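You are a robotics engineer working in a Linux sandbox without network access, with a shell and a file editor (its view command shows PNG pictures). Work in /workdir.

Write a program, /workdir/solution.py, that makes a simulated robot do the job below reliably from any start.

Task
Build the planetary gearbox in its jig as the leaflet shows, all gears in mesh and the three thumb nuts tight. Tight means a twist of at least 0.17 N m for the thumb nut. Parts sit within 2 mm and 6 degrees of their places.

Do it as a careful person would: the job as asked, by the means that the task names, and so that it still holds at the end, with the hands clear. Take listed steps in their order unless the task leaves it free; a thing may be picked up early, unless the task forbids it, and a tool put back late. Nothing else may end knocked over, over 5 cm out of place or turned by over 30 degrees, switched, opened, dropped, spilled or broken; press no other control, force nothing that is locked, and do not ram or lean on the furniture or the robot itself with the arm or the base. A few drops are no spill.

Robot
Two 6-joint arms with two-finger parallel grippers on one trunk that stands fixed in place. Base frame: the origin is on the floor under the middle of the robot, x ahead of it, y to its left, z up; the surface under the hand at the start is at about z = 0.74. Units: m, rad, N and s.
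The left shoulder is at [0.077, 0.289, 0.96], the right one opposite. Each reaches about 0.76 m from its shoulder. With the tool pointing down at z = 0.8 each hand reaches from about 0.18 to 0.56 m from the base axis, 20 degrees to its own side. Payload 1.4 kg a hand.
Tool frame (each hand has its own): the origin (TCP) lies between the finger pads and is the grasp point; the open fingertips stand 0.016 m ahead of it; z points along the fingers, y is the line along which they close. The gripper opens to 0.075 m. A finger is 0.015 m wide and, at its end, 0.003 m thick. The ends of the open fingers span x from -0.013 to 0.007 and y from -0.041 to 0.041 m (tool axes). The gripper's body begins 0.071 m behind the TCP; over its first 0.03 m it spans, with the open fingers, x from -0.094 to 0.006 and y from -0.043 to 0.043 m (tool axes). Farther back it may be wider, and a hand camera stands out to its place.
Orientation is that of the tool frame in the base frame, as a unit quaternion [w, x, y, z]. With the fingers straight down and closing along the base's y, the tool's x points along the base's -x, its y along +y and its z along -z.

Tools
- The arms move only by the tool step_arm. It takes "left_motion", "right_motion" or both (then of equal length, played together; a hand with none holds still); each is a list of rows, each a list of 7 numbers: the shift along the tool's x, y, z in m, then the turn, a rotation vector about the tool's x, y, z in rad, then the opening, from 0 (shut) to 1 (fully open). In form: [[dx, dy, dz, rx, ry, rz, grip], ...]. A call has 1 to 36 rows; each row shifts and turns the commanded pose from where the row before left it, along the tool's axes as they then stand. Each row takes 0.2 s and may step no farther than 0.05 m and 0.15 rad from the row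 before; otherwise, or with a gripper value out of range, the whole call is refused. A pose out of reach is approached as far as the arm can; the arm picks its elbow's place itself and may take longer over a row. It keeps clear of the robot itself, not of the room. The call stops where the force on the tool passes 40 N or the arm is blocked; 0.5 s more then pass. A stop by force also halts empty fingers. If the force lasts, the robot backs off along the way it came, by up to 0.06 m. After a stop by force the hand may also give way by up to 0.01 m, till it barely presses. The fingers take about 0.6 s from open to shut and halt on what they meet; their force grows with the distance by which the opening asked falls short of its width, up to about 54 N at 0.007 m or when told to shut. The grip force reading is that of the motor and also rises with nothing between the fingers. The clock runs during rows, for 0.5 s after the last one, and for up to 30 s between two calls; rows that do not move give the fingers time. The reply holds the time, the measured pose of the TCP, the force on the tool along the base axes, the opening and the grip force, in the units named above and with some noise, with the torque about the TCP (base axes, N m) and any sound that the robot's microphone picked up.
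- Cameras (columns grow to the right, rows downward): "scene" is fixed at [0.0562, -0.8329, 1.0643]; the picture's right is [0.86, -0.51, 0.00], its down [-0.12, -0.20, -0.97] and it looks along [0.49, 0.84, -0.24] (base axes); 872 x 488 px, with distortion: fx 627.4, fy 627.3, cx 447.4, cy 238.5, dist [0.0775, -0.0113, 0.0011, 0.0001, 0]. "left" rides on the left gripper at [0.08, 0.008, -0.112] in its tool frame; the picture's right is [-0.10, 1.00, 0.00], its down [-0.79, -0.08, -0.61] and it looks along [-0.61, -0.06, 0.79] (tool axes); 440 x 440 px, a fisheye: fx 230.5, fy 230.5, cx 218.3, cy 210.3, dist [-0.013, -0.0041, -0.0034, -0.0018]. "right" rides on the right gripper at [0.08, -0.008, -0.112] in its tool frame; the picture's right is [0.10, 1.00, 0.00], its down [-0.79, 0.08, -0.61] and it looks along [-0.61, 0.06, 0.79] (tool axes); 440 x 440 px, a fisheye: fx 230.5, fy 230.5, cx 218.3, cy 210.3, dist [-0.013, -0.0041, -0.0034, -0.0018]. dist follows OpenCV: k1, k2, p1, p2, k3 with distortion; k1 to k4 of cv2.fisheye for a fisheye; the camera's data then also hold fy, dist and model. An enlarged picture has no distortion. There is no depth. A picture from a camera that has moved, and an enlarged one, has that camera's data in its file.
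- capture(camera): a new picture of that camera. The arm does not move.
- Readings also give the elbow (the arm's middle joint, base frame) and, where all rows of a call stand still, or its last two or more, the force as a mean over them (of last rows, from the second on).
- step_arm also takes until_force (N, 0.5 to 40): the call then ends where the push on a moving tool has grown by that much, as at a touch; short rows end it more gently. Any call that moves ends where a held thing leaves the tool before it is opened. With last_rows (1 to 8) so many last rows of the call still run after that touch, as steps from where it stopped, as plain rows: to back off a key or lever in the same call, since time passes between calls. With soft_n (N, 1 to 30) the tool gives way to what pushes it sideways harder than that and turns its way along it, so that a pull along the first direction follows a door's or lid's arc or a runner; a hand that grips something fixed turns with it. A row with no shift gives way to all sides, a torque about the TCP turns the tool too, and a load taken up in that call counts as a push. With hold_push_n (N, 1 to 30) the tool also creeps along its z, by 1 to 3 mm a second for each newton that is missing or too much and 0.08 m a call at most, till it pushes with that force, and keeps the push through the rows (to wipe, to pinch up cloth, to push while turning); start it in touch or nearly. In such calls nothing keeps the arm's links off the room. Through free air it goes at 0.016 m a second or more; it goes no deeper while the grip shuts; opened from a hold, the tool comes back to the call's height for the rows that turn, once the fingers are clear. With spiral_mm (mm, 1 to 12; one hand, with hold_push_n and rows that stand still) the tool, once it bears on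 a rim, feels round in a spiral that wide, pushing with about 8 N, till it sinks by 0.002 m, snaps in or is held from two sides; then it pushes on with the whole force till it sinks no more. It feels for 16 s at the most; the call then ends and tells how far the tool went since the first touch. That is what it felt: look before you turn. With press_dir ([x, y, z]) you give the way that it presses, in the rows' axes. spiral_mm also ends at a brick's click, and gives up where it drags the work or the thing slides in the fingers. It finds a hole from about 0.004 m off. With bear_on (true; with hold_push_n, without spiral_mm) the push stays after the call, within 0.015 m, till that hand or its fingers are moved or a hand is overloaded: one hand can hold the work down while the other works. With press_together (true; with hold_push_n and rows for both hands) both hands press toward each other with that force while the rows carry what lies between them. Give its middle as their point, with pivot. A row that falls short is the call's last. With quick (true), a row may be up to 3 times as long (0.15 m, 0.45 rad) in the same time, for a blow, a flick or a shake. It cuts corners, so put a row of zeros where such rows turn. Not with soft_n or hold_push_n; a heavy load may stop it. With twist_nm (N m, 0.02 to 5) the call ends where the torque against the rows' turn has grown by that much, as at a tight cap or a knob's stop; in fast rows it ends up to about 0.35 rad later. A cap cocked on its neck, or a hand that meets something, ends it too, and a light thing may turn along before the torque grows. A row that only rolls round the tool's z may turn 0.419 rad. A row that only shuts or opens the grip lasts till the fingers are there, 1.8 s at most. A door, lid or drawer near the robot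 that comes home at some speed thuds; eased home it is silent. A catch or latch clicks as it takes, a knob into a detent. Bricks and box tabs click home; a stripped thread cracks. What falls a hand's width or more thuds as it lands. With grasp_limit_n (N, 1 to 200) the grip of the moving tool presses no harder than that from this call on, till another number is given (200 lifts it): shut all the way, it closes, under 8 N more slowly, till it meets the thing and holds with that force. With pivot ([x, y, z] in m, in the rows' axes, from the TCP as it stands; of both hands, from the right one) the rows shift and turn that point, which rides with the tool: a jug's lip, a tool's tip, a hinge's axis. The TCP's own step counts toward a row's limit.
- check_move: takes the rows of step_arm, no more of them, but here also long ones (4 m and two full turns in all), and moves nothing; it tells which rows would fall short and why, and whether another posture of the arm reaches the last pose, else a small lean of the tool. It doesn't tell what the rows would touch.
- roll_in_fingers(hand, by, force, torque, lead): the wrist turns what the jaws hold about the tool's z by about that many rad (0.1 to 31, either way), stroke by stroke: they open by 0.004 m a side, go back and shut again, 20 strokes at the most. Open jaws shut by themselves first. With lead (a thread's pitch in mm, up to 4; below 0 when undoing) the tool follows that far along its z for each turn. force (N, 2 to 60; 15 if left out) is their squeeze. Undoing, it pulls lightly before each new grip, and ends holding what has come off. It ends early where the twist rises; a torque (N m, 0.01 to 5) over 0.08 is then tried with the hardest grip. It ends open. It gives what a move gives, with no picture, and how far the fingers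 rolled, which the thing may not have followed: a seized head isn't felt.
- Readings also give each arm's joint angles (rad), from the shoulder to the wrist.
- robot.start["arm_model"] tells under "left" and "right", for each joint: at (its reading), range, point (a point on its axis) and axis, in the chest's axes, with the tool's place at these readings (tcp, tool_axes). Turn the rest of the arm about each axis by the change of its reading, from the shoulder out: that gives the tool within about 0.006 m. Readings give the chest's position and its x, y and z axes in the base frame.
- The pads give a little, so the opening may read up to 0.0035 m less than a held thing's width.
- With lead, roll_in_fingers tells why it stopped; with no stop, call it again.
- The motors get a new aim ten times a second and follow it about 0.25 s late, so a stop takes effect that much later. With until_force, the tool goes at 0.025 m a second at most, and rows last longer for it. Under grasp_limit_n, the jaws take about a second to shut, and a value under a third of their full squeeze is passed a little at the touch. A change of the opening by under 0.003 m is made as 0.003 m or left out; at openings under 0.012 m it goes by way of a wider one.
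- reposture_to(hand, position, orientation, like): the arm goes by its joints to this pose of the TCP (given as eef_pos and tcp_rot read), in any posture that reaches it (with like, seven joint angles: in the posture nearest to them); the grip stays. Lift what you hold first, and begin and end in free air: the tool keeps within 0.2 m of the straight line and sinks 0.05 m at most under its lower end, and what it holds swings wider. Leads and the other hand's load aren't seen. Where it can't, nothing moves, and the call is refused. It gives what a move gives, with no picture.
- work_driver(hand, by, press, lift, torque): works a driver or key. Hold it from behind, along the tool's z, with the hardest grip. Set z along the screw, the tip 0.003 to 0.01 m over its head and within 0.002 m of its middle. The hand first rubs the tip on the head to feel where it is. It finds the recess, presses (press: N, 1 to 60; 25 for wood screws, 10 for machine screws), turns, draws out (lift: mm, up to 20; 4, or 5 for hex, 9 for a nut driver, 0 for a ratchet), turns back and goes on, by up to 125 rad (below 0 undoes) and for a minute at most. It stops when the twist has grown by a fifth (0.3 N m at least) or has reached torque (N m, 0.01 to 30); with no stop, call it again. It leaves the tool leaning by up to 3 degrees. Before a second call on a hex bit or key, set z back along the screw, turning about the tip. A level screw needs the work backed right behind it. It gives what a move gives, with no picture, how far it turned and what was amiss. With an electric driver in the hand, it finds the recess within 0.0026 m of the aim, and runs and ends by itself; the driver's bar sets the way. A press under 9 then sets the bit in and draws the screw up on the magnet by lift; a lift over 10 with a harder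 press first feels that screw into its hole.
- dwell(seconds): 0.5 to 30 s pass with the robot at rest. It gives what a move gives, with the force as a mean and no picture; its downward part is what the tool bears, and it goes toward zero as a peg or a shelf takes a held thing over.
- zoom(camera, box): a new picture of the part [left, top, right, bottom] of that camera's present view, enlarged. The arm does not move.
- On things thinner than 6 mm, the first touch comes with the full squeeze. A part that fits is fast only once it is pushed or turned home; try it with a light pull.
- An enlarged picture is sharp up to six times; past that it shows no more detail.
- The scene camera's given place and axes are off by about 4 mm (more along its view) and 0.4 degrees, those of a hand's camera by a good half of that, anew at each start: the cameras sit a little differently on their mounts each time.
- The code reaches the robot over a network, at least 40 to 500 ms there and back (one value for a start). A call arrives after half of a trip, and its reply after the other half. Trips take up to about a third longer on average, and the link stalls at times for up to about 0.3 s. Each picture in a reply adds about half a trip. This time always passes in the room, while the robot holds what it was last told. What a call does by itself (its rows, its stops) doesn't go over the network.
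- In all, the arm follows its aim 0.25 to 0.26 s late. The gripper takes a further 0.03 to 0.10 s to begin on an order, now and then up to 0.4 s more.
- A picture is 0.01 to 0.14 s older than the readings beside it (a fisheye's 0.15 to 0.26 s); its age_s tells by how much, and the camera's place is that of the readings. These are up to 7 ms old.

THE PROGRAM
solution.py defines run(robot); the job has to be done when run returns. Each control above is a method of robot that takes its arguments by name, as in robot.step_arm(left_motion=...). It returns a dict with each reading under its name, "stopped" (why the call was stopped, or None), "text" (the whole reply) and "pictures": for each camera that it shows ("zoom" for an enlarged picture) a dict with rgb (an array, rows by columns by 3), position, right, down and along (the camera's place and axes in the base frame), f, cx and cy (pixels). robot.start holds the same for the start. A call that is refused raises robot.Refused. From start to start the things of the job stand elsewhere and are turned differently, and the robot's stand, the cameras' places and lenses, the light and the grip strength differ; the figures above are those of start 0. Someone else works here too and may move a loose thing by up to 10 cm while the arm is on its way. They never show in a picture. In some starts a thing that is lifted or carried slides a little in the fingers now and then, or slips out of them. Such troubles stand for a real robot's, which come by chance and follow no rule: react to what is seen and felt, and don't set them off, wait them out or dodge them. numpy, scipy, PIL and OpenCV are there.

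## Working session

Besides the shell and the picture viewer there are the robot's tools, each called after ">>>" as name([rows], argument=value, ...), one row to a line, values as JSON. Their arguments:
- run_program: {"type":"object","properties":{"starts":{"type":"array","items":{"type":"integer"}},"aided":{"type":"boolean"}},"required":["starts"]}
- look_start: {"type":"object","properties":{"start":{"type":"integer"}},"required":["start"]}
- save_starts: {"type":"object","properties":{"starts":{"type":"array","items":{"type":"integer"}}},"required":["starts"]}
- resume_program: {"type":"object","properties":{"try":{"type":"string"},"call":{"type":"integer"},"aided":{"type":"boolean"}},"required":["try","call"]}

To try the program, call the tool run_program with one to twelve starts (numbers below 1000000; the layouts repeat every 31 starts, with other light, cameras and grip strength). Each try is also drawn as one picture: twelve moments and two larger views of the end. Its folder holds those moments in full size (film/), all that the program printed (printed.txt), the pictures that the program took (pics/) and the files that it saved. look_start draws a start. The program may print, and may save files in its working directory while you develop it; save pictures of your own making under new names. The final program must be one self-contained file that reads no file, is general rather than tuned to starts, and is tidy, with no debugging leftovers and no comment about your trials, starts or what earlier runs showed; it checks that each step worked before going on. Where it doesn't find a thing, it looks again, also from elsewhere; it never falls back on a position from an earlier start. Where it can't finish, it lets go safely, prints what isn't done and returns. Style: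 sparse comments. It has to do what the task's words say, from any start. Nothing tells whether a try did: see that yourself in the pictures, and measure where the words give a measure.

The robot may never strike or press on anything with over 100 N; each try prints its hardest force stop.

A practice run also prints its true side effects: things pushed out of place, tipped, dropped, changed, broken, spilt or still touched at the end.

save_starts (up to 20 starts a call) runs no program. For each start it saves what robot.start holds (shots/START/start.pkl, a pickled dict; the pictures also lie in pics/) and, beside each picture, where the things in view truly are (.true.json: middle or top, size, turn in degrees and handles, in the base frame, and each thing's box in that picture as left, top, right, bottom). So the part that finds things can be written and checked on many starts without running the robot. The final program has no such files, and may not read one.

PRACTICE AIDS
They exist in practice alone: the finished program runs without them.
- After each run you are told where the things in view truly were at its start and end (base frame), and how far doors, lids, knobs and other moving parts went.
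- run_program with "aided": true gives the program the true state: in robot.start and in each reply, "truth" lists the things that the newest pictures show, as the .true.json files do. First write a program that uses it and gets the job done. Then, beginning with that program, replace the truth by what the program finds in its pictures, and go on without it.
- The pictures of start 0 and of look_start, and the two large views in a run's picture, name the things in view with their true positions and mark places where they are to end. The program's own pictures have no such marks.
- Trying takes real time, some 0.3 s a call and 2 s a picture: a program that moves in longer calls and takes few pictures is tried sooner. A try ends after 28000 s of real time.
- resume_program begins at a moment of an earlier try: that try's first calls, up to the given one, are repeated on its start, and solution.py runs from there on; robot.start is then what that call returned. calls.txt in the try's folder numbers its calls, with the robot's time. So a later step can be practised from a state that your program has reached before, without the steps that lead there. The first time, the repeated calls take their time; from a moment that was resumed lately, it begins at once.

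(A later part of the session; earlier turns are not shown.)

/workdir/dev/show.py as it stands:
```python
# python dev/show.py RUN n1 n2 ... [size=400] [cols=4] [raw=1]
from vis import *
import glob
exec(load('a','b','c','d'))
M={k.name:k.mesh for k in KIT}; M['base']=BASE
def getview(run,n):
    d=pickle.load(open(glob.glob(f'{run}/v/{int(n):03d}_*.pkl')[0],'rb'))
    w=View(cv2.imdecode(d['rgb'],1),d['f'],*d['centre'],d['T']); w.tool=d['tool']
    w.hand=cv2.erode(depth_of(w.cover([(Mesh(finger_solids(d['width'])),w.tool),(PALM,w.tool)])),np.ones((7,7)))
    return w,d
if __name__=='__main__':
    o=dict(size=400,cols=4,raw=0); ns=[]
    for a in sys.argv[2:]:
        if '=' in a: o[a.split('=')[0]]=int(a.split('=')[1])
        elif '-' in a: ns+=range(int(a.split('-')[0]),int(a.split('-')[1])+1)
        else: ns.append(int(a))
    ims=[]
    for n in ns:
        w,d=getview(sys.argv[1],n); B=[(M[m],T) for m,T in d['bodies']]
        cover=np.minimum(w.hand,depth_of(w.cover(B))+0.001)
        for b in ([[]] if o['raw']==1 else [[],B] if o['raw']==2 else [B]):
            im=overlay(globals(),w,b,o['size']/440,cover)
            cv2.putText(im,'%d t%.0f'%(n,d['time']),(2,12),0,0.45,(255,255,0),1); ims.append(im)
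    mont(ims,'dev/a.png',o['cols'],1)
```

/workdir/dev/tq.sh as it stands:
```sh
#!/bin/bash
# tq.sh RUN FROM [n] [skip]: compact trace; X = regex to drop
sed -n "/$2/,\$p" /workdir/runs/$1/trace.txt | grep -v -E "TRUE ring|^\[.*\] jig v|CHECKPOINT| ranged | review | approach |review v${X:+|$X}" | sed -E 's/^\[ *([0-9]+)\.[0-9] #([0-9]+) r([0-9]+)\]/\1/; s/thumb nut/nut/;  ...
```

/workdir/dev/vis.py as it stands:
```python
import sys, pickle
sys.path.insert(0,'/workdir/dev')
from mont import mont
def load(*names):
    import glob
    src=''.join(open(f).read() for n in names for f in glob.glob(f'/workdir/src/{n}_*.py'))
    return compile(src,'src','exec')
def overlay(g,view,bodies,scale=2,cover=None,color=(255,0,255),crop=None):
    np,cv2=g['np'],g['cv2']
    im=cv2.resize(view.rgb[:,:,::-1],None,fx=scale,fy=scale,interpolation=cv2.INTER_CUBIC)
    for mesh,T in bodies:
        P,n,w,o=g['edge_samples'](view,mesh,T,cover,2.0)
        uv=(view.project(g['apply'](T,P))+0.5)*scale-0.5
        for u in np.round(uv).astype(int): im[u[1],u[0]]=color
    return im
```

View /workdir/dev/a.png

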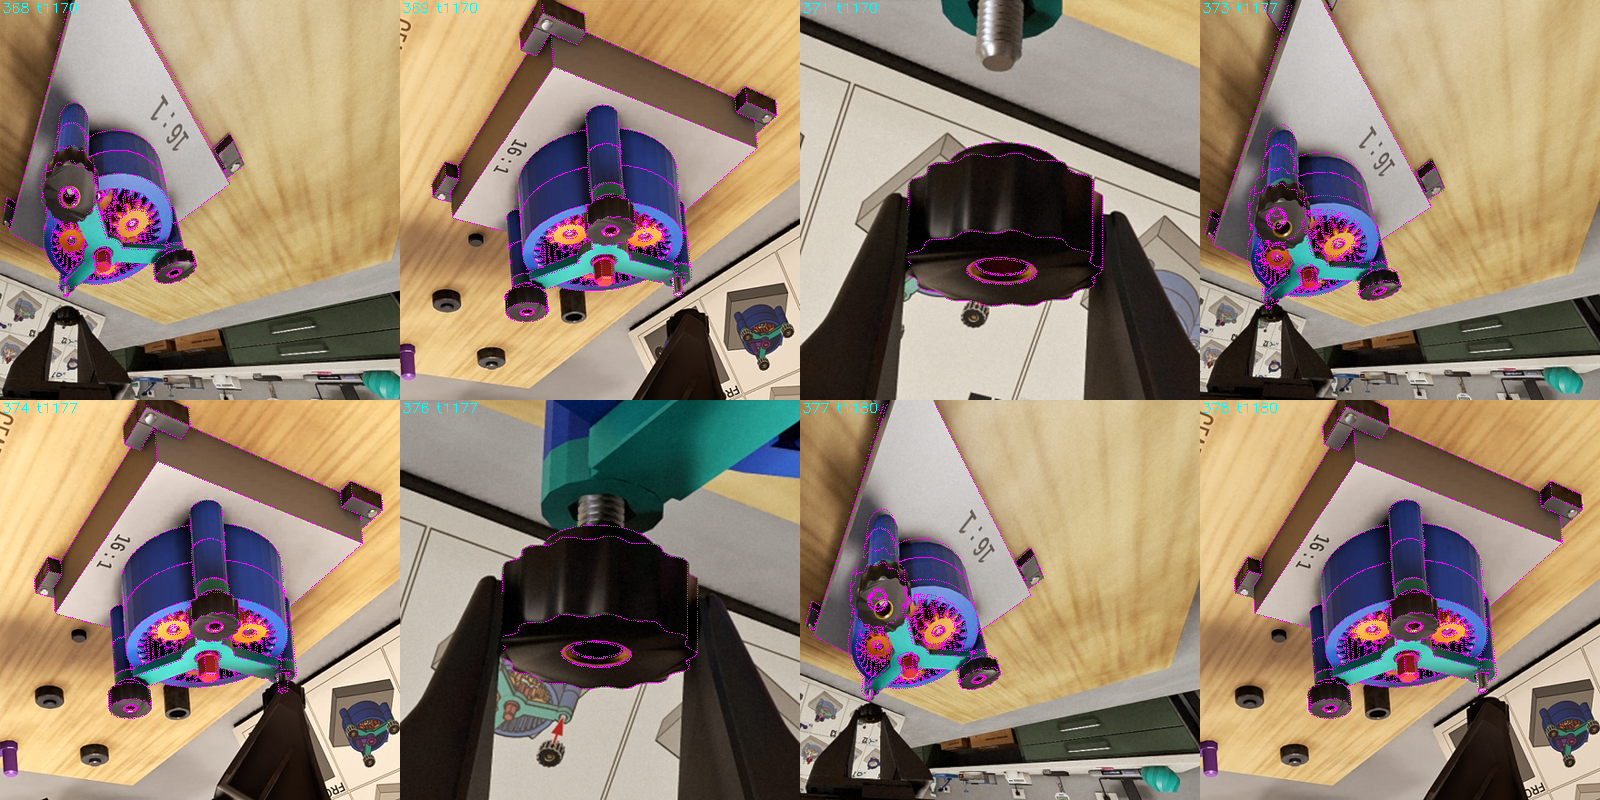

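```bash
cd /workdir; cat src/b_mesh.py | sed -n 45,96p; sed -n 100,230p src/d_view.py; grep -n "def ranged" -A22 src/dd_find.py
```

```text
def holed(outer, hole, chamfer, height):
    middle = outer.mean(0)
    mouth = middle + (hole - middle) * (1 + chamfer / np.linalg.norm(hole - middle, axis=1).min())
    return solid((mouth, 0), (outer, 0), (outer, height), (mouth, height), (hole, height - chamfer), (hole, chamfer))


def ragged(counts):
    """For groups of the given sizes: each member's group and its place in it."""
    group = np.repeat(np.arange(len(counts)), counts)
    return group, np.arange(len(group)) - np.repeat(np.cumsum(counts) - counts, counts)


class Mesh:
    def __init__(self, solids):
        points, quads, edges, sides, skins, rounded = [], [], [], [], [], []
        for rings, skin in solids:
            r, n = rings.shape[:2]
            i = np.arange(r * n).reshape(r, n)
            after, above = np.roll(i, -1, 1), np.roll(i, -1, 0)
            base = sum(map(len, points))
            points.append(rings.reshape(-1, 3))
            quads.append(base + np.stack([i, after, np.roll(after, -1, 0), above], -1).reshape(-1, 4))
            edges += [base + np.stack([i, other], -1).reshape(-1, 2) for other in (after, above)]
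            sides += [base + np.stack([i, np.roll(i, 1, axis)], -1).reshape(-1, 2) for axis in (0, 1)]
            skins += [skin] * (r * n)
            rounded += [False] * (r * n) + [n > 10] * (r * n)
        self.points, self.quads, self.skins = np.vstack(points), np.vstack(quads), np.array(skins)
        corners = self.points[self.quads]
        area = np.cross(corners[:, 2] - corners[:, 0], corners[:, 3] - corners[:, 1]) / 2
        real = np.linalg.norm(area, axis=1) > 1e-11
        self.normals, self.middles = unit(area) * real[:, None], corners.mean(1)
        edges, sides = np.vstack(edges), np.vstack(sides)
        bend = np.einsum('ij,ij->i', self.normals[sides[:, 0]], self.normals[sides[:, 1]])
        length = np.linalg.norm(self.points[edges[:, 0]] - self.points[edges[:, 1]], axis=1)
        keep = (length > 1e-5) & (bend < 0.9999) & real[sides].all(1)
        self.edges, self.sides = edges[keep], sides[keep]
        self.sharp = (bend < np.where(rounded, 0.55, 0.85))[keep]
        self.middle = self.points.mean(0)
        self.radius = np.linalg.norm(self.points - self.middle, axis=1).max()

    def surface(self, spacing):
        """Points all over the surface, one to each cube of that size."""
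        a, b, c, d = self.points[self.quads].transpose(1, 0, 2)
        across, along = (np.ceil(np.maximum(np.linalg.norm(p, axis=1), np.linalg.norm(q, axis=1)) / spacing * 1.3).astype(int) + 1
                         for p, q in ((b - a, c - d), (d - a, c - b)))
        k, place = ragged(across * along)
        u = (place % across[k] / np.maximum(across[k] - 1, 1))[:, None]
        v = (place // across[k] / np.maximum(along[k] - 1, 1))[:, None]
        points = (a[k] * (1 - u) + b[k] * u) * (1 - v) + (d[k] * (1 - u) + c[k] * u) * v
        return points[np.unique(np.round(points / spacing) @ (1, 1e4, 1e8), return_index=True)[1]]
    run = uv[:, 1] - uv[:, 0]
    length = np.linalg.norm(run, axis=1)
    counts = np.diff(np.floor(np.r_[0, np.cumsum(length.clip(0, 900))] / spacing)).astype(int)
    k, place = ragged(counts)
    P = ends[k, 0] + ((place + 0.5) / counts[k])[:, None] * (ends[k, 1] - ends[k, 0])
    normal = unit(run[k][:, ::-1] * (1, -1))
    weight = np.clip(length[k] / 4, 0.5, 1)
    X = apply(M, P)
    uv = view.pixels(X)
    ok = view.inside(uv, 4)
    P, normal, weight, z, uv = P[ok], normal[ok], weight[ok], X[ok, 2], uv[ok]
    own = view.draw(mesh, T)
    side = np.round(uv[:, None] + normal[:, None] * np.array([-1.2, 1.2])[:, None]).astype(int)
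    beside = own[side[..., 1], side[..., 0]]
    depth, face = depth_of(beside), face_of(beside)
    slack = 0.3 * MM + 2.5 * z / view.f
    ok = depth.max(1) > z - slack
    ok &= (np.abs(depth - z[:, None]) < 3 * slack[:, None]).any(1) | (depth.min(1) > z)
    ok &= depth.min(1) > z - 4 * slack
    bend = np.einsum('ij,ij->i', mesh.normals[face[:, 0]], mesh.normals[face[:, 1]])
    outline = (face < 0).any(1)
    ok &= (face >= 0).any(1)
    ok &= outline | (bend < 0.9) | (np.ptp(depth, axis=1) > 2 * slack) | (mesh.skins[face[:, 0]] != mesh.skins[face[:, 1]])
    if cover is not None:
        at = np.round(uv).astype(int)
        ok &= cover[at[:, 1], at[:, 0]] > z - slack
    normal[face[:, 0] < 0] *= -1
    return P[ok], normal[ok], weight[ok], outline[ok]


def edge_strength(view, uv, normal, reach):
    """How strong an edge crosses each normal, at steps of one pixel from -reach to reach."""
    steps = np.arange(-reach - 1, reach + 2, dtype=np.float32)
    line = (uv[:, None] + normal[:, None] * steps[:, None]).astype(np.float32)
    aside = (normal[:, None, ::-1] * (1, -1)).astype(np.float32)
    a, b, c = (cv2.remap(view.soft, line + aside * s, None, cv2.INTER_LINEAR, borderMode=cv2.BORDER_REPLICATE) for s in (-1, 0, 1))
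    mean = (a + b + c) / 3
    across = np.linalg.norm(mean[:, 2:] - mean[:, :-2], axis=2)
    return np.maximum(across - 0.7 * np.linalg.norm(c - a, axis=2)[:, 1:-1], 0)


def edge_hits(strength, count=3):
    """The offsets and weights of the best few peaks along each normal."""
    reach = strength.shape[1] // 2
    a, b, c = strength[:, :-2], strength[:, 1:-1], strength[:, 2:]
    steps = np.arange(-reach + 1, reach)
    merit = np.where((b >= a) & (b > c), b * b / (b * b + 14.0 ** 2), 0)
    best = np.argsort(-merit * (1 - 0.4 * (steps / reach) ** 2), axis=1)[:, :count]
    offset = steps + 0.5 * (a - c) / np.minimum(a - 2 * b + c, -1e-6)
    return np.take_along_axis(offset, best, 1), np.take_along_axis(merit, best, 1)


class Fit:
    """A pose, the share of the edges that the pictures bear out, and the number of points tried."""

    def __init__(self, T, score=0.0, count=0):
        self.T, self.score, self.count = T, score, count


def fit(views, mesh, T, sigma, reaches, covers):
    """Refines the pose of a mesh by its edges. sigma is how far it may go, per axis (m, rad)."""
    prior, stiff = T, np.diag(1 / np.square(sigma))
    for reach in reaches:
        found = []
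        for view, cover in zip(views, covers):
            P, normal, weight, _ = edge_samples(view, mesh, T, cover, 6.0 if reach > 4 else 4.0)
            if len(P) > 5:
                uv = view.project(apply(T, P))
                offsets, merit = edge_hits(edge_strength(view, uv, normal, reach + 1))
                found.append((view, P, normal, weight, np.einsum('ij,ij->i', uv, normal)[:, None] + offsets, merit))
        if not found:
            return Fit(T)
        for width in np.geomspace(reach * 0.6, max(reach * 0.2, 0.6), 5):
            info, pull, total, count = np.zeros((6, 6)), np.zeros(6), 0.0, 0.0
            for view, P, normal, weight, targets, merit in found:
                arm = P @ T[:3, :3].T
                X = apply(inv(view.T), arm + T[:3, 3])
                misses = targets - np.einsum('ij,ij->i', view.pixels(X), normal)[:, None]
                likely = merit * np.exp(-0.5 * (misses / width) ** 2)
                share = likely / (likely.sum(1, keepdims=True) + 0.15) * weight[:, None]
                grad = np.c_[normal, -np.einsum('ij,ij->i', normal, X[:, :2]) / X[:, 2]] * (view.f / X[:, 2:])
                grad = grad @ view.T[:3, :3].T
                J = np.c_[grad, np.cross(arm, grad)]
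                info += (J.T * share.sum(1)) @ J
                pull += J.T @ (share * misses).sum(1)
                total += ((merit * np.exp(-0.5 * (misses / 0.9) ** 2)).max(1) * weight).sum()
                count += weight.sum()
            scale = 1 / (2 + 2 * width) ** 2
            T = moved(T, np.linalg.solve(info * scale + stiff, pull * scale + stiff @ between(T, prior)))
    return Fit(T, total / count, count)


def ranged(view, side, mesh, T, cover):
    """Moves a pose along one view's line of sight to where a view from the side shows the mesh."""
    sight, other = (unit(apply(T, mesh.middle) - v.T[:3, 3]) for v in (view, side))
    fits = [fit([side], mesh, shift(*sight * d * MM) @ T, leeway(2, 0.3, 0.3), (5, 3), [cover]) for d in (-4, -2, 0, 2, 4)]
    best = max(fits, key=lambda f: f.score - 8 * norm((f.T - T)[:3, 3]))
    seen, along = (v - other * (v @ other) for v in (apply(best.T, mesh.middle) - apply(T, mesh.middle), sight))
    distance = seen @ along / (along @ along)
    sound = best.score > 0.3 and best.count > 20 and norm(along) > 0.45 and norm(seen - distance * along) < 1.5 * MM
    return shift(*sight * distance) @ T if sound else T


def edge_maps(view, blur):
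    """Edge strength by direction, in eight bins, spread by blur pixels."""
    gx, gy = (cv2.Sobel(view.soft, cv2.CV_32F, *d, ksize=3) / 4 for d in ((1, 0), (0, 1)))
    xx, xy, yy = (gx * gx).sum(2), (gx * gy).sum(2), (gy * gy).sum(2)
    maps = []
    for angle in np.arange(8) * np.pi / 8:
        c, s = float(np.cos(angle)), float(np.sin(angle))
        power = np.maximum(c * c * xx + 2 * c * s * xy + s * s * yy - 3 * (s * s * xx - 2 * c * s * xy + c * c * yy), 0)
        maps.append(cv2.GaussianBlur(power / (power + 20.0 ** 2), (0, 0), blur))
    return np.array(maps)


def slides(view, mesh, T, maps, reach, step, cover=None, count=3):
    """The best shifts of a mesh across the picture, as (merit, pose)."""
    P, normal, weight, _ = edge_samples(view, mesh, T, cover, 6.0)
    if len(P) < 10:
        return []
    uv = np.round(view.project(apply(T, P))).astype(int)
    bins = np.round(np.arctan2(normal[:, 1], normal[:, 0]) / np.pi * 8).astype(int) % 8
    steps = np.arange(-(reach // step), reach // step + 1) * step
    padded = np.pad(maps, ((0, 0), (reach, reach), (reach, reach)))
    merit = np.zeros((len(steps), len(steps)), np.float32)
    for (u, v), b in zip(uv + reach + steps[0], bins):
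        merit += padded[b, v:v + len(steps) * step:step, u:u + len(steps) * step:step]
    peaks = np.argwhere(merit >= cv2.dilate(merit, np.ones((5, 5))))
    peaks = peaks[np.argsort(-merit[tuple(peaks.T)])[:count]]
    depth = apply(inv(view.T) @ T, P)[:, 2].mean()
    return [(merit[i, j] / len(P), shift(*view.T[:3, :2] @ steps[[j, i]] * depth / view.f) @ T) for i, j in peaks]
```

```bash
cd /workdir; X="lower|goal" dev/tq.sh 022_start5 "=== STEP 8" 40
```

```text
464 === STEP 8 input sun
464 PICK input sun right lean 42 in part 42 tilt 0 w 26.50 slack 1.15
469 id v186 input sun OK edge 0.53 col 0.93 n 701 tilt 0 [-103.9 60.7 -16.7] low 753.1
474 picked width 25.0 [0.5 0.3 2.3 0.2 -0.2 0.5] [1.3 1.4 1.6]
474 TRUE input sun gear [77.0 -126.4 -12.9] yaw -173 tilt 113
478 STOP r15 the held thing left the tool; 
478 TROUBLE the right arm was stopped on its way
478 SET DOWN input sun
478 TRUE input sun gear [81.0 -126.5 -12.9] yaw -173 tilt 114
480 TROUBLE the input sun lost
480 SURVEY ['input sun']
482 id v187 input sun OK edge 0.48 col 0.87 n 407 tilt 115 [72.7 -108.6 -10.2] low 753.8
482 scan v188 [-0.6 -0.9 -18.2]
482 lacking []
482 TROUBLE the input sun lost
482 SURVEY ['input sun']
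485 id v189 input sun OK edge 0.51 col 0.86 n 460 tilt 115 [73.0 -109.1 -9.7] low 754.3
485 scan v190 [72.7 -108.6 -17.9]
485 lacking []
485 TROUBLE the input sun lost
485 SURVEY ['input sun']
488 id v191 input sun OK edge 0.51 col 0.86 n 456 tilt 115 [72.8 -109.6 -9.5] low 754.5
488 scan v192 [73.0 -109.1 -17.9]
488 lacking []
488 TROUBLE the input sun lost
488 SURVEY ['input sun']
491 id v193 input sun OK edge 0.51 col 0.86 n 466 tilt 115 [73.4 -109.6 -9.6] low 754.4
491 scan v194 [72.8 -109.6 -17.9]
491 lacking []
491 TROUBLE the input sun lost
491 SURVEY ['input sun']
494 id v195 input sun OK edge 0.51 col 0.86 n 474 tilt 115 [73.9 -109.5 -9.3] low 754.7
494 scan v196 [73.4 -109.6 -17.9]
494 lacking []
494 TROUBLE the input sun lost
494 SURVEY ['input sun']
497 id v197 input sun OK edge 0.52 col 0.86 n 466 tilt 115 [74.0 -109.9 -9.6] low 754.4
497 scan v198 [73.9 -109.5 -17.9]
497 lacking []
497 TROUBLE the input sun lost
```

```bash
cd /workdir; X="lower|goal|scan|lacking|SURVEY" dev/tq.sh 022_start12 "=== STEP 8" 70
```

```text
1050 === STEP 8 input sun
1050 PICK input sun right lean 0 in part 112 tilt 112 w 26.50 slack 0.59
1056 id v415 input sun OK edge 0.59 col 0.93 n 699 tilt 112 [-173.6 -306.1 -22.1] low 741.3
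1061 picked width 25.9 [2.0 1.4 0.5 0.3 -0.2 -0.2] [0.5 -1.0 4.9]
1061 SET DOWN input sun
1061 TRUE input sun gear [-169.7 -299.1 -6.0] yaw 145 tilt 112
1063 held v416 input sun edge 0.53 width 25.7 change [0.5 1.4 -0.1 -0.0 0.5 -0.0]
1063 TRUE input sun gear [-62.3 -178.6 3.5] yaw -8 tilt 84
1069 held v417 input sun edge 0.59 width 25.7 change [0.0 0.1 -0.0 -0.3 0.2 -0.2]
1069 TRUE input sun gear [-62.3 -178.7 -8.5] yaw -10 tilt 84
1071 STOP r4 the force on the tool changed 
1071 release tilt 84 lean 27
1071 TRUE input sun gear [-61.4 -168.7 -12.5] yaw 53 tilt 114
1073 id v418 input sun OK edge 0.59 col 0.76 n 571 tilt 115 [-67.9 -180.5 -8.4] low 755.2
1073 PICK input sun left lean 47 in part 70 tilt 115 w 26.50 slack 1.13
1082 id v419 input sun OK edge 0.51 col 0.84 n 689 tilt 115 [-68.8 -179.8 -9.2] low 754.3
1082 NOT PICKED width 56.6 [1.9 -0.5 27.4 0.6 0.9 -0.1] [-1.8 2.2 1.2]
1082 PICK input sun right lean 14 in part 112 tilt 115 w 26.50 slack 0.59
1092 id v420 input sun OK edge 0.61 col 0.89 n 677 tilt 115 [-66.3 -183.0 -8.9] low 754.6
1092 NOT PICKED width 56.6 [-2.6 1.1 25.4 0.0 -0.1 -0.6] [0.3 0.1 1.4]
1092 PICK input sun right lean 17 in part 105 tilt 115 w 26.50 slack 0.63
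1095 id v421 input sun OK edge 0.60 col 0.90 n 656 tilt 115 [-66.8 -182.7 -8.4] low 755.2
1100 picked width 25.6 [0.4 -0.4 0.9 -0.1 -0.1 0.1] [-0.6 -1.3 1.1]
1100 SET DOWN input sun
1100 TRUE input sun gear [-60.4 -168.6 7.5] yaw 53 tilt 114
1102 held v422 input sun edge 0.60 width 25.6 change [-0.7 -0.6 -0.0 -0.7 -0.0 -0.6]
1106 TRUE input sun gear [-61.3 -175.6 5.5] yaw -13 tilt 84
1106 held v423 input sun edge 0.52 width 25.6 change [-0.1 0.0 0.1 0.0 -0.0 0.1]
1106 TRUE input sun gear [-60.3 -174.7 -8.5] yaw -13 tilt 84
1108 STOP r4 the force on the tool changed 
1108 release tilt 84 lean 21
1108 TRUE input sun gear [-61.4 -165.7 -12.5] yaw 22 tilt 115
1110 id v424 input sun OK edge 0.63 col 0.81 n 432 tilt 115 [-70.3 -181.2 -9.1] low 753.8
1110 PICK input sun right lean 17 in part 126 tilt 115 w 26.50 slack 0.72
1113 id v425 input sun OK edge 0.63 col 0.81 n 624 tilt 115 [-70.2 -179.9 -8.8] low 754.8
1113 NOT PICKED width 56.6 [-5.0 -0.3 24.8 -7.1 -25.8 12.2] [-0.2 -0.5 -1.2]
1113 PICK input sun right lean 17 in part 126 tilt 115 w 26.50 slack 0.72
1116 id v426 input sun OK edge 0.61 col 0.81 n 618 tilt 115 [-70.2 -180.0 -9.0] low 754.6
1122 picked width 25.7 [0.5 -0.2 -0.4 0.1 -0.3 -0.3] [1.0 0.7 5.0]
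1122 SET DOWN input sun
1122 TRUE input sun gear [-61.4 -165.6 7.5] yaw 22 tilt 114
1124 held v427 input sun edge 0.65 width 25.6 change [-0.0 -0.6 0.6 -0.8 -0.6 -0.4]
1128 TRUE input sun gear [-62.3 -174.6 6.5] yaw -12 tilt 85
1128 held v428 input sun edge 0.57 width 25.6 change [-0.0 -0.0 0.0 0.0 -0.0 -0.0]
1128 TRUE input sun gear [-61.3 -174.7 -8.5] yaw -12 tilt 85
1131 STOP r1 the force on the tool changed 
1131 release tilt 84 lean 41
1131 TRUE input sun gear [-62.4 -164.7 -12.5] yaw 23 tilt 115
1133 id v429 input sun OK edge 0.64 col 0.79 n 363 tilt 114 [-70.5 -181.9 -10.6] low 752.5
1133 PICK input sun right lean 16 in part 105 tilt 114 w 26.50 slack 1.00
1138 id v430 input sun OK edge 0.58 col 0.89 n 661 tilt 115 [-72.5 -178.4 -8.5] low 755.1
1138 NOT PICKED width 56.6 [-3.2 -1.7 25.1 -5.4 -26.7 12.1] [-0.8 -0.1 2.1]
1138 PICK input sun right lean 17 in part 105 tilt 115 w 26.50 slack 1.00
1140 id v431 input sun OK edge 0.59 col 0.90 n 649 tilt 115 [-72.7 -177.8 -8.5] low 755.0
1145 picked width 25.6 [0.2 0.1 0.6 0.0 -0.2 -0.1] [1.7 0.3 0.7]
1145 SET DOWN input sun
1145 TRUE input sun gear [-62.4 -164.6 7.5] yaw 23 tilt 115
1147 held v432 input sun edge 0.59 width 25.6 change [-0.5 -0.5 -0.0 -0.4 0.1 -0.2]
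1151 TRUE input sun gear [-62.3 -175.6 4.5] yaw -14 tilt 84
1151 held v433 input sun edge 0.52 width 25.6 change [-0.2 0.0 0.3 0.0 -0.0 0.0]
1151 TRUE input sun gear [-62.3 -174.7 -8.5] yaw -14 tilt 84
1153 STOP r3 the force on the tool changed 
1153 release tilt 84 lean 21
1153 TRUE input sun gear [-62.4 -165.7 -12.5] yaw 22 tilt 114
1155 id v434 input sun OK edge 0.63 col 0.81 n 433 tilt 114 [-71.4 -181.4 -9.4] low 754.3
1155 PICK input sun right lean 17 in part 126 tilt 114 w 26.50 slack 0.71
1158 id v435 input sun OK edge 0.64 col 0.80 n 599 tilt 115 [-71.8 -179.7 -8.9] low 754.6
1163 picked width 25.7 [1.1 0.2 0.8 0.1 0.1 0.2] [-0.6 -0.2 1.4]
1163 SET DOWN input sun
1163 TRUE input sun gear [-61.4 -165.6 8.5] yaw 20 tilt 114
```

```bash
cd /workdir; grep -n "=== STEP" runs/022_start24/trace.txt | cut -c1-80 | tail -5; X="goal|scan|lacking|SURVEY" dev/tq.sh 022_start24 "=== STEP 7" 70
```

```text
369:[ 506.2 #359 r947] === STEP 8 input sun
412:[ 574.9 #401 r1060] === STEP 9 planet
441:[ 609.1 #428 r1130] === STEP 10 planet
470:[ 639.3 #451 r1201] === STEP 11 planet
513:[ 707.0 #494 r1307] === STEP 12 ring
472 === STEP 7 middle carrier
472 PICK middle carrier right lean 21 in part 21 tilt 1 w 47.60 slack 1.05
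481 id v171 middle carrier OK edge 0.55 col 0.65 n 501 tilt 1 [-14.5 -196.1 -7.0] low 764.0
487 lower [-0.7 0.2 17.1 -0.2 0.2 0.2] -> [-0.3 0.6 0.9 -0.1 -0.1 0.1] F [-0.2 -0.1 1.0]
489 picked width 46.2 [0.3 0.2 0.5 -0.1 -0.1 -0.2] [0.4 0.3 1.7]
489 TRUE middle carrier [14.1 -1.1 52.8] yaw -84 tilt 0
493 held v175 middle carrier edge 0.46 width 46.2 change [-1.3 -0.2 0.3 0.2 0.2 0.7]
493 TRUE middle carrier [11.0 -1.0 33.5] yaw -84 tilt 1
498 TRUE middle carrier [12.9 -0.9 29.5] yaw -84 tilt 0
500 lower [-0.4 0.1 5.9 -0.1 0.0 0.0] -> [0.4 0.3 0.8 -0.0 -0.2 -0.1] F [-1.4 -2.2 -0.6]
500 held v180 middle carrier edge 0.47 width 46.2 change [-0.3 0.0 0.1 -0.0 -0.3 0.1]
500 on course [0.9 -0.0 0.7 0.0 -0.5 -0.2]
503 lower [0.7 -0.0 0.6 0.0 -0.5 -0.2] -> [0.8 0.1 0.9 0.2 -0.6 -0.2] F [-1.9 -1.5 -0.4]
503 release tilt 1 lean 22
506 id v183 middle carrier OK edge 0.57 col 0.86 n 413 tilt 0 [0.0 0.0 28.3] low 799.2
506 PLACED middle carrier [0.6 -0.1 -0.2 0.0 -0.3 0.1]
506 === STEP 8 input sun
506 PICK input sun left lean 63 in part 49 tilt 112 w 26.50 slack 0.48
516 id v185 input sun OK edge 0.58 col 0.80 n 700 tilt 112 [-181.7 -183.9 -27.3] low 737.2
521 lower [-0.0 -0.6 18.1 -0.1 0.0 -0.4] -> [-1.0 -0.1 0.7 0.1 0.0 -0.4] F [0.3 -2.1 -0.3]
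523 picked width 25.5 [-0.7 0.2 -0.4 -0.1 -0.1 -0.4] [-1.3 0.0 0.2]
523 SET DOWN input sun
523 TRUE input sun gear [-178.1 -185.1 -6.0] yaw 73 tilt 112
525 held v186 input sun edge 0.57 width 25.5 change [-1.9 0.5 -1.2 0.2 -0.1 -0.3]
525 TRUE input sun gear [-93.8 116.4 7.8] yaw -5 tilt 9
533 held v187 input sun edge 0.72 width 25.5 change [0.2 0.0 -0.4 0.0 -0.0 0.0]
535 STOP r4 the force on the tool changed 
535 lower [0.1 0.3 18.4 -0.0 -0.5 0.0] -> [0.4 0.6 4.8 0.2 -0.8 -0.1] F [0.4 -0.5 -0.2]
535 release tilt 9 lean 40
535 TRUE input sun gear [-94.9 115.4 -8.2] yaw -5 tilt 0
538 id v188 input sun OK edge 0.76 col 0.64 n 465 tilt 0 [-98.2 120.7 -13.2] low 756.3
538 PICK input sun left lean 35 in part 35 tilt 0 w 26.50 slack 0.96
544 id v189 input sun OK edge 0.51 col 0.87 n 711 tilt 1 [-99.8 123.2 -16.0] low 753.5
548 lower [0.6 0.0 16.3 0.3 -0.0 0.2] -> [0.2 0.1 -0.5 0.1 -0.2 0.1] F [-0.2 0.7 0.4]
550 picked width 25.5 [-0.3 -0.4 -0.8 0.1 -0.1 0.0] [-1.8 0.6 2.0]
550 TRUE input sun gear [9.0 1.0 57.4] yaw 85 tilt 1
560 held v193 input sun edge 0.56 width 25.5 change [-1.8 -0.1 1.3 0.1 0.2 0.3]
569 lower [0.5 -1.0 9.9 -0.2 -0.3 0.1] -> [-0.7 0.3 -0.3 -0.1 -0.0 0.0] F [1.6 -0.3 0.3]
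569 held v198 input sun edge 0.51 width 25.5 change [0.4 0.1 -0.6 -0.1 -0.0 -0.1]
569 on course [-1.2 0.2 0.8 -0.0 -0.1 0.2]
572 lower [-1.2 0.2 0.8 -0.0 -0.1 0.2] -> [-1.3 0.2 0.3 -0.1 -0.1 0.2] F [2.5 -1.8 1.6]
572 release tilt 0 lean 35
572 TRUE input sun gear [8.1 -0.1 42.2] yaw 86 tilt 0
574 id v201 input sun OK edge 0.59 col 0.83 n 687 tilt 1 [-0.8 -0.1 34.1] low 802.6
574 PLACED input sun [-0.0 0.0 -0.1 0.1 -0.4 0.1]
574 === STEP 9 planet
574 PICK planet left lean 28 in part 28 tilt 1 w 26.50 slack 0.78
582 id v203 planet OK edge 0.68 col 0.83 n 870 tilt 0 [-106.2 344.5 -17.0] low 754.8
587 lower [-1.2 -1.0 17.8 0.3 0.1 0.4] -> [-0.6 -0.8 -0.8 0.3 -0.0 0.3] F [-0.3 -0.3 0.0]
588 picked width 25.5 [-0.5 -2.0 -1.0 0.2 -0.4 0.3] [-0.4 0.3 2.6]
588 TRUE planet gear [-8.3 14.0 55.8] yaw -148 tilt 0
593 held v207 planet edge 0.60 width 25.5 change [-1.5 -0.8 0.2 -0.0 -0.2 -0.1]
604 lower [0.6 0.2 11.7 -0.2 0.2 0.0] -> [0.9 0.7 -1.3 -0.1 0.2 0.1] F [-0.2 0.1 0.1]
604 held v212 planet edge 0.54 width 25.5 change [0.3 0.0 -0.6 -0.0 -0.1 0.0]
604 on course [-0.8 -0.4 -1.0 -0.2 0.1 -0.1]
606 lower [-0.8 -0.4 0.8 -0.2 0.1 -0.1] -> [0.1 0.4 0.6 -0.2 0.1 0.0] F [-3.5 2.2 -0.3]
606 release tilt 0 lean 28
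606 TRUE planet gear [-7.1 14.5 31.8] yaw -148 tilt 0
609 id v215 planet OK edge 0.63 col 0.78 n 707 tilt 1 [-13.9 21.0 32.0] low 803.9
609 PLACED planet [1.4 0.7 -0.3 -0.2 -0.2 -0.2]
609 === STEP 10 planet
609 PICK planet left lean 35 in part 35 tilt 1 w 26.50 slack 0.68
616 id v217 planet OK edge 0.66 col 0.65 n 840 tilt 1 [-133.8 282.7 -16.0] low 754.2
620 lower [0.6 0.6 16.6 -0.4 0.3 -0.3] -> [0.3 -0.2 0.1 -0.4 0.3 -0.4] F [0.6 -0.4 0.8]
621 picked width 25.5 [0.2 -0.1 -0.4 0.0 0.0 -0.3] [0.7 0.0 2.1]
621 TRUE planet gear [32.4 3.2 54.7] yaw 2 tilt 1
627 held v221 planet edge 0.57 width 25.5 change [0.2 -0.1 0.2 0.4 -0.4 0.3]
634 lower [-0.3 -0.1 12.2 0.3 -0.1 -0.0] -> [-0.6 0.1 0.6 0.3 -0.1 -0.0] F [-1.3 2.0 1.0]
634 held v226 planet edge 0.64 width 25.5 change [0.5 0.1 -0.8 -0.1 -0.1 0.0]
634 on course [-1.7 0.6 1.0 0.5 -0.1 0.1]
```

```bash
cd /workdir; X="goal|scan|lacking|SURVEY" dev/tq.sh 022_start24 "=== STEP 10" 75 10
```

```text
634 on course [-1.7 0.6 1.0 0.5 -0.1 0.1]
636 lower [-1.7 0.5 2.8 0.5 -0.1 0.1] -> [-0.2 0.1 0.5 0.4 -0.1 -0.1] F [-3.5 3.1 1.8]
636 release tilt 0 lean 35
636 TRUE planet gear [32.0 0.9 32.5] yaw 1 tilt 0
639 id v229 planet OK edge 0.66 col 0.69 n 388 tilt 0 [23.4 2.1 31.4] low 803.1
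639 PLACED planet [0.0 -0.0 -0.3 -0.0 0.2 -0.2]
639 === STEP 11 planet
639 PICK planet left lean 34 in part 124 tilt 90 w 26.50 slack 0.34
645 id v231 planet OK edge 0.52 col 0.89 n 870 tilt 90 [-149.4 233.6 -22.7] low 740.6
650 lower [0.2 0.8 17.7 0.1 0.1 0.1] -> [-1.0 0.7 -0.7 0.2 0.2 0.0] F [-0.6 0.0 1.3]
651 picked width 25.5 [-0.0 0.0 0.0 0.2 0.1 -0.1] [-0.5 -0.3 2.7]
651 SET DOWN planet
651 TRUE planet gear [-142.6 231.0 8.4] yaw -90 tilt 90
654 held v232 planet edge 0.70 width 25.5 change [0.2 0.3 -0.2 -0.0 0.2 -0.1]
654 TRUE planet gear [-93.9 117.3 -5.0] yaw 86 tilt 13
662 held v233 planet edge 0.78 width 25.5 change [0.1 0.0 -0.2 -0.0 -0.0 0.0]
664 STOP r3 the force on the tool changed 
664 lower [0.4 0.0 14.3 -0.2 0.4 0.1] -> [0.8 1.8 5.3 0.6 -0.2 0.1] F [0.6 -2.2 -0.5]
664 release tilt 12 lean 44
664 TRUE planet gear [-93.9 117.3 -17.0] yaw 85 tilt 0
666 id v234 planet OK edge 0.80 col 0.31 n 628 tilt 0 [-98.2 122.3 -14.7] low 756.2
666 PICK planet right lean 21 in part 21 tilt 0 w 26.50 slack 0.62
676 id v235 planet OK edge 0.44 col 0.74 n 850 tilt 0 [-103.0 117.7 -17.0] low 753.9
682 lower [0.7 -0.1 16.3 -0.1 -0.0 0.1] -> [0.4 -0.2 -0.0 -0.0 -0.1 0.1] F [-0.3 -0.2 0.5]
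683 picked width 25.5 [0.1 0.0 -0.1 0.0 -0.1 -0.1] [0.2 -0.6 2.5]
683 TRUE planet gear [-2.5 -26.1 53.4] yaw 90 tilt 1
691 held v239 planet edge 0.39 width 25.5 change [0.0 -0.2 1.5 0.1 0.7 -0.4]
700 lower [-0.4 -0.0 12.1 0.1 -0.1 -0.2] -> [-0.4 -0.0 -0.1 0.1 -0.3 -0.3] F [0.3 0.8 1.4]
700 held v244 planet edge 0.33 width 25.5 change [0.1 -0.1 -0.2 0.2 -0.5 0.1]
700 on course [-0.8 0.6 0.4 0.3 -0.8 -0.4]
704 lower [-1.1 0.5 2.1 0.3 -0.8 -0.4] -> [0.0 0.2 0.3 0.0 -0.2 -0.5] F [0.7 1.0 1.8]
704 release tilt 0 lean 21
704 TRUE planet gear [-3.2 -22.3 31.5] yaw 89 tilt 0
707 id v247 planet OK edge 0.48 col 0.57 n 753 tilt 0 [-10.8 -21.7 32.2] low 804.4
707 PLACED planet [0.5 0.9 -0.3 0.4 -0.2 -0.3]
707 === STEP 12 ring
710 mesh error -6.12
721 orbit -6 got -6 [0.6 0.2 -0.3] F [2.4 0.5 0.7] twist 0.031 w 11.2
725 mesh error -11.11
733 TRUE planet gear [-4.3 18.6 30.9] yaw -145 tilt 0
733 TRUE planet gear [-5.1 -23.4 30.9] yaw 93 tilt 0
733 TRUE planet gear [31.8 -3.3 30.9] yaw 5 tilt 0
735 orbit -11 got -10 [1.3 1.3 2.8] F [3.1 1.3 1.0] twist 0.022 w 10.9
739 mesh error -10.73
747 TRUE planet gear [31.3 -2.2 31.8] yaw 6 tilt 1
749 TRUE planet gear [-1.8 18.7 30.8] yaw -148 tilt 0
749 TRUE planet gear [-6.6 -22.3 30.8] yaw 91 tilt 0
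749 TRUE planet gear [31.3 -6.2 30.8] yaw 3 tilt 0
752 orbit -11 got -10 [1.0 0.8 0.1] F [1.2 0.3 0.2] twist 0.021 w 11.5
755 mesh error 4.93
755 PICK ring left lean 39 in part 49 tilt 12 w 10.20 slack 0.44
765 id v261 ring OK edge 0.54 col 0.86 n 896 tilt 11 [147.9 292.0 -15.8] low 740.5
765 NOT PICKED width 40.6 [-9.4 -17.7 37.8 -2.4 -0.3 -3.7] [-4.7 0.4 -0.2]
773 mesh error 5.26
773 PICK ring left lean 38 in part 49 tilt 11 w 10.20 slack 0.34
781 id v265 ring OK edge 0.58 col 0.86 n 897 tilt 11 [146.6 293.8 -14.8] low 740.9
785 lower [-0.8 -0.1 15.5 -0.1 0.5 0.4] -> [-0.5 -0.8 0.3 -0.0 0.3 0.2] F [-3.8 -0.3 0.8]
787 picked width 9.5 [1.7 -1.0 -0.3 -0.1 -0.2 0.0] [-6.5 -0.3 0.5]
787 TRUE middle carrier [-5.6 -3.1 38.6] yaw -84 tilt 31
787 TRUE input sun gear [-21.7 -8.1 48.6] yaw 90 tilt 49
787 TRUE planet gear [-25.7 15.8 31.6] yaw -128 tilt 34
787 TRUE planet gear [-20.5 -26.1 31.6] yaw 103 tilt 31
787 TRUE planet gear [8.3 -2.0 50.7] yaw 11 tilt 31
787 TRUE planet gear [26.5 -14.9 13.8] yaw -103 tilt 0
791 held v269 ring edge 0.61 width 9.5 change [-0.7 -0.2 -1.2 0.9 -0.3 -0.2]
796 TRUE input sun gear [-19.6 -7.3 47.9] yaw 96 tilt 55
798 TRUE input sun gear [-20.6 -7.3 48.0] yaw 99 tilt 59
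800 TRUE input sun gear [-19.5 -9.3 47.9] yaw 106 tilt 64
800 TRUE planet gear [-22.9 15.7 32.0] yaw -118 tilt 35
800 TRUE planet gear [-15.5 -25.3 31.9] yaw 109 tilt 32
802 STOP r3 the force on the tool changed 
802 lower [0.2 0.1 12.3 -0.2 0.2 0.1] -> [2.7 -4.6 9.7 -1.4 -1.2 -0.1] F [3.5 -2.0 0.7]
802 TRUE input sun gear [-20.6 -7.3 48.0] yaw 104 tilt 65
805 WIGGLE 1.50 [-0.7 0.2 -0.5 -0.3 -0.6 0.7] F [-2.8 1.4 1.6]
805 TRUE input sun gear [-18.5 -9.3 47.9] yaw 108 tilt 67
```

```bash
cd /workdir; ls runs/022_start24 | head -30; grep -n "^\[ 7[78][0-9]\.\|^\[ 791" runs/022_start24/trace.txt | cut -c1-150 | grep -v TRUE; sed -n '535,552p' runs/022_start24/calls.txt | cut -c1-200
```

```text
calls.txt
film
film.png
log.pkl
pics
printed.txt
solution.py
state_0.pkl
state_1.pkl
state_10.pkl
state_11.pkl
state_2.pkl
state_3.pkl
state_4.pkl
state_5.pkl
state_6.pkl
state_7.pkl
state_8.pkl
state_9.pkl
state_s.pkl
trace.txt
v
543:[ 773.1 #539 r1545] jig v262 edge 0.61 n 508 change [1.0 -1.6 0.2 -0.1 0.3 -0.2]
544:[ 773.1 #540 r1546] jig v263 edge 0.79 n 562 change [-0.6 -1.1 1.5 -0.3 -0.1 -0.5]
545:[ 773.1 #541 r1547] review v264 middle c [-0.0 0.1 20.7 -5.8] input su [0.3 0.1 25.1 88.5] planet [-9.7 22.1 25.3 -57.9] planet [24.0 -2.5 25.3 -8
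546:[ 773.1 #541 r1547] mesh error 5.26
547:[ 773.1 #541 r1547] PICK ring left lean 38 in part 49 tilt 11 w 10.20 slack 0.34
548:[ 781.6 #544 r1554] identify v265 ring OK edge 0.58 col 0.86 n 897 tilt 11 [146.6 293.8 -14.8] low 740.9
549:[ 785.8 #546 r1557]  lower [-0.8 -0.1 15.5 -0.1 0.5 0.4] -> [-0.5 -0.8 0.3 -0.0 0.3 0.2] F [-3.8 -0.3 0.8]
551:[ 787.2 #547 r1562]  picked width 9.5 [1.7 -1.0 -0.3 -0.1 -0.2 0.0] [-6.5 -0.3 0.5]
552:[ 787.2 #547 r1562]  goal [0.0 0.0 19.3 0.0] drop 0.00 lean 49 slack 1.21
561:[ 791.1 #549 r1580] jig v266 edge 0.63 n 502 change [-1.4 -2.0 -0.1 -0.2 -0.8 -0.3]
562:[ 791.1 #550 r1581] jig v267 edge 0.56 n 538 change [3.3 1.4 1.4 0.0 0.9 0.6]
563:[ 791.1 #551 r1583]  ranged v268 by -0.7 edge 0.48 n 811 miss 0.1 angle 87
564:[ 791.1 #551 r1583] held v269 ring edge 0.61 width 9.5 change [-0.7 -0.2 -1.2 0.9 -0.3 -0.2]
565:[ 791.1 #552 r1586] review v270 middle c [-0.0 0.1 20.7 -16.0] input su [0.3 0.1 25.1 88.5] planet [-5.8 23.5 25.3 -77.9] planet [23.2 -6.6 25.3 -
566:[ 791.1 #552 r1586]  goal [0.0 0.0 19.3 0.0] drop 4.51 lean 49 slack 1.20
535 765.7 s zoom
536 770.0 s step_arm
537 773.1 s step_arm
538 773.2 s zoom
539 773.5 s zoom
540 773.9 s zoom
541 774.4 s zoom
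542 778.4 s step_arm
543 781.6 s step_arm
544 781.8 s zoom
545 784.3 s step_arm
546 785.8 s step_arm
547 787.2 s step_arm
548 791.1 s step_arm
549 791.3 s zoom
550 791.7 s zoom
551 792.1 s zoom
552 792.9 s zoom
```

```bash
cd /workdir; python dev/show.py runs/022_start24 262-267 269 270 size=400 cols=4; python - <<'EOF'
import pickle,numpy as np
np.set_printoptions(suppress=True,precision=3,linewidth=200)
L=pickle.load(open('runs/022_start24/log.pkl','rb'))
for t,n,read,aim,F,M,w,q in L:
    if 762<t<797: print('%.1f'%t,n,read[:3,3],read[:3,2],q,'%.3f'%w)
EOF
```

```text
762.2 right [ 0.38  -0.243  1.024] [ 0.442  0.618 -0.65 ] [-0.082 -0.185  1.957  0.829  0.86  -0.881] 0.075
765.5 left [0.681 0.287 0.82 ] [ 0.594 -0.276 -0.756] [-0.051  1.154  0.796  0.538  1.258 -0.162] 0.041
770.0 left [0.379 0.181 1.024] [ 0.441 -0.624 -0.645] [ 0.136 -0.197  1.995  0.663  0.979 -0.532] 0.041
773.1 right [ 0.534 -0.019  0.912] [ 0.318  0.395 -0.862] [ 0.504  0.86   0.911  0.873  1.379 -0.377] 0.075
778.4 right [ 0.381 -0.245  1.024] [ 0.442  0.616 -0.652] [-0.084 -0.18   1.951  0.833  0.862 -0.892] 0.075
781.6 left [0.693 0.303 0.81 ] [ 0.607 -0.208 -0.767] [-0.059  1.246  0.649  0.588  1.323 -0.143] 0.041
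784.3 left [0.691 0.304 0.798] [ 0.601 -0.203 -0.773] [-0.061  1.251  0.679  0.562  1.328 -0.14 ] 0.021
785.8 left [0.691 0.304 0.783] [ 0.603 -0.204 -0.771] [-0.059  1.269  0.707  0.515  1.328 -0.14 ] 0.021
787.2 left [0.693 0.303 0.782] [ 0.609 -0.207 -0.766] [-0.059  1.272  0.707  0.503  1.326 -0.14 ] 0.009
791.1 left [0.547 0.008 0.872] [ 0.713 -0.286 -0.64 ] [0.564 0.672 1.574 0.028 1.712 0.213] 0.009
795.9 left [0.544 0.003 0.87 ] [ 0.716 -0.287 -0.637] [0.576 0.672 1.587 0.012 1.721 0.227] 0.009
796.8 left [0.545 0.003 0.869] [ 0.722 -0.289 -0.628] [ 0.578  0.674  1.599 -0.012  1.723  0.225] 0.009
```

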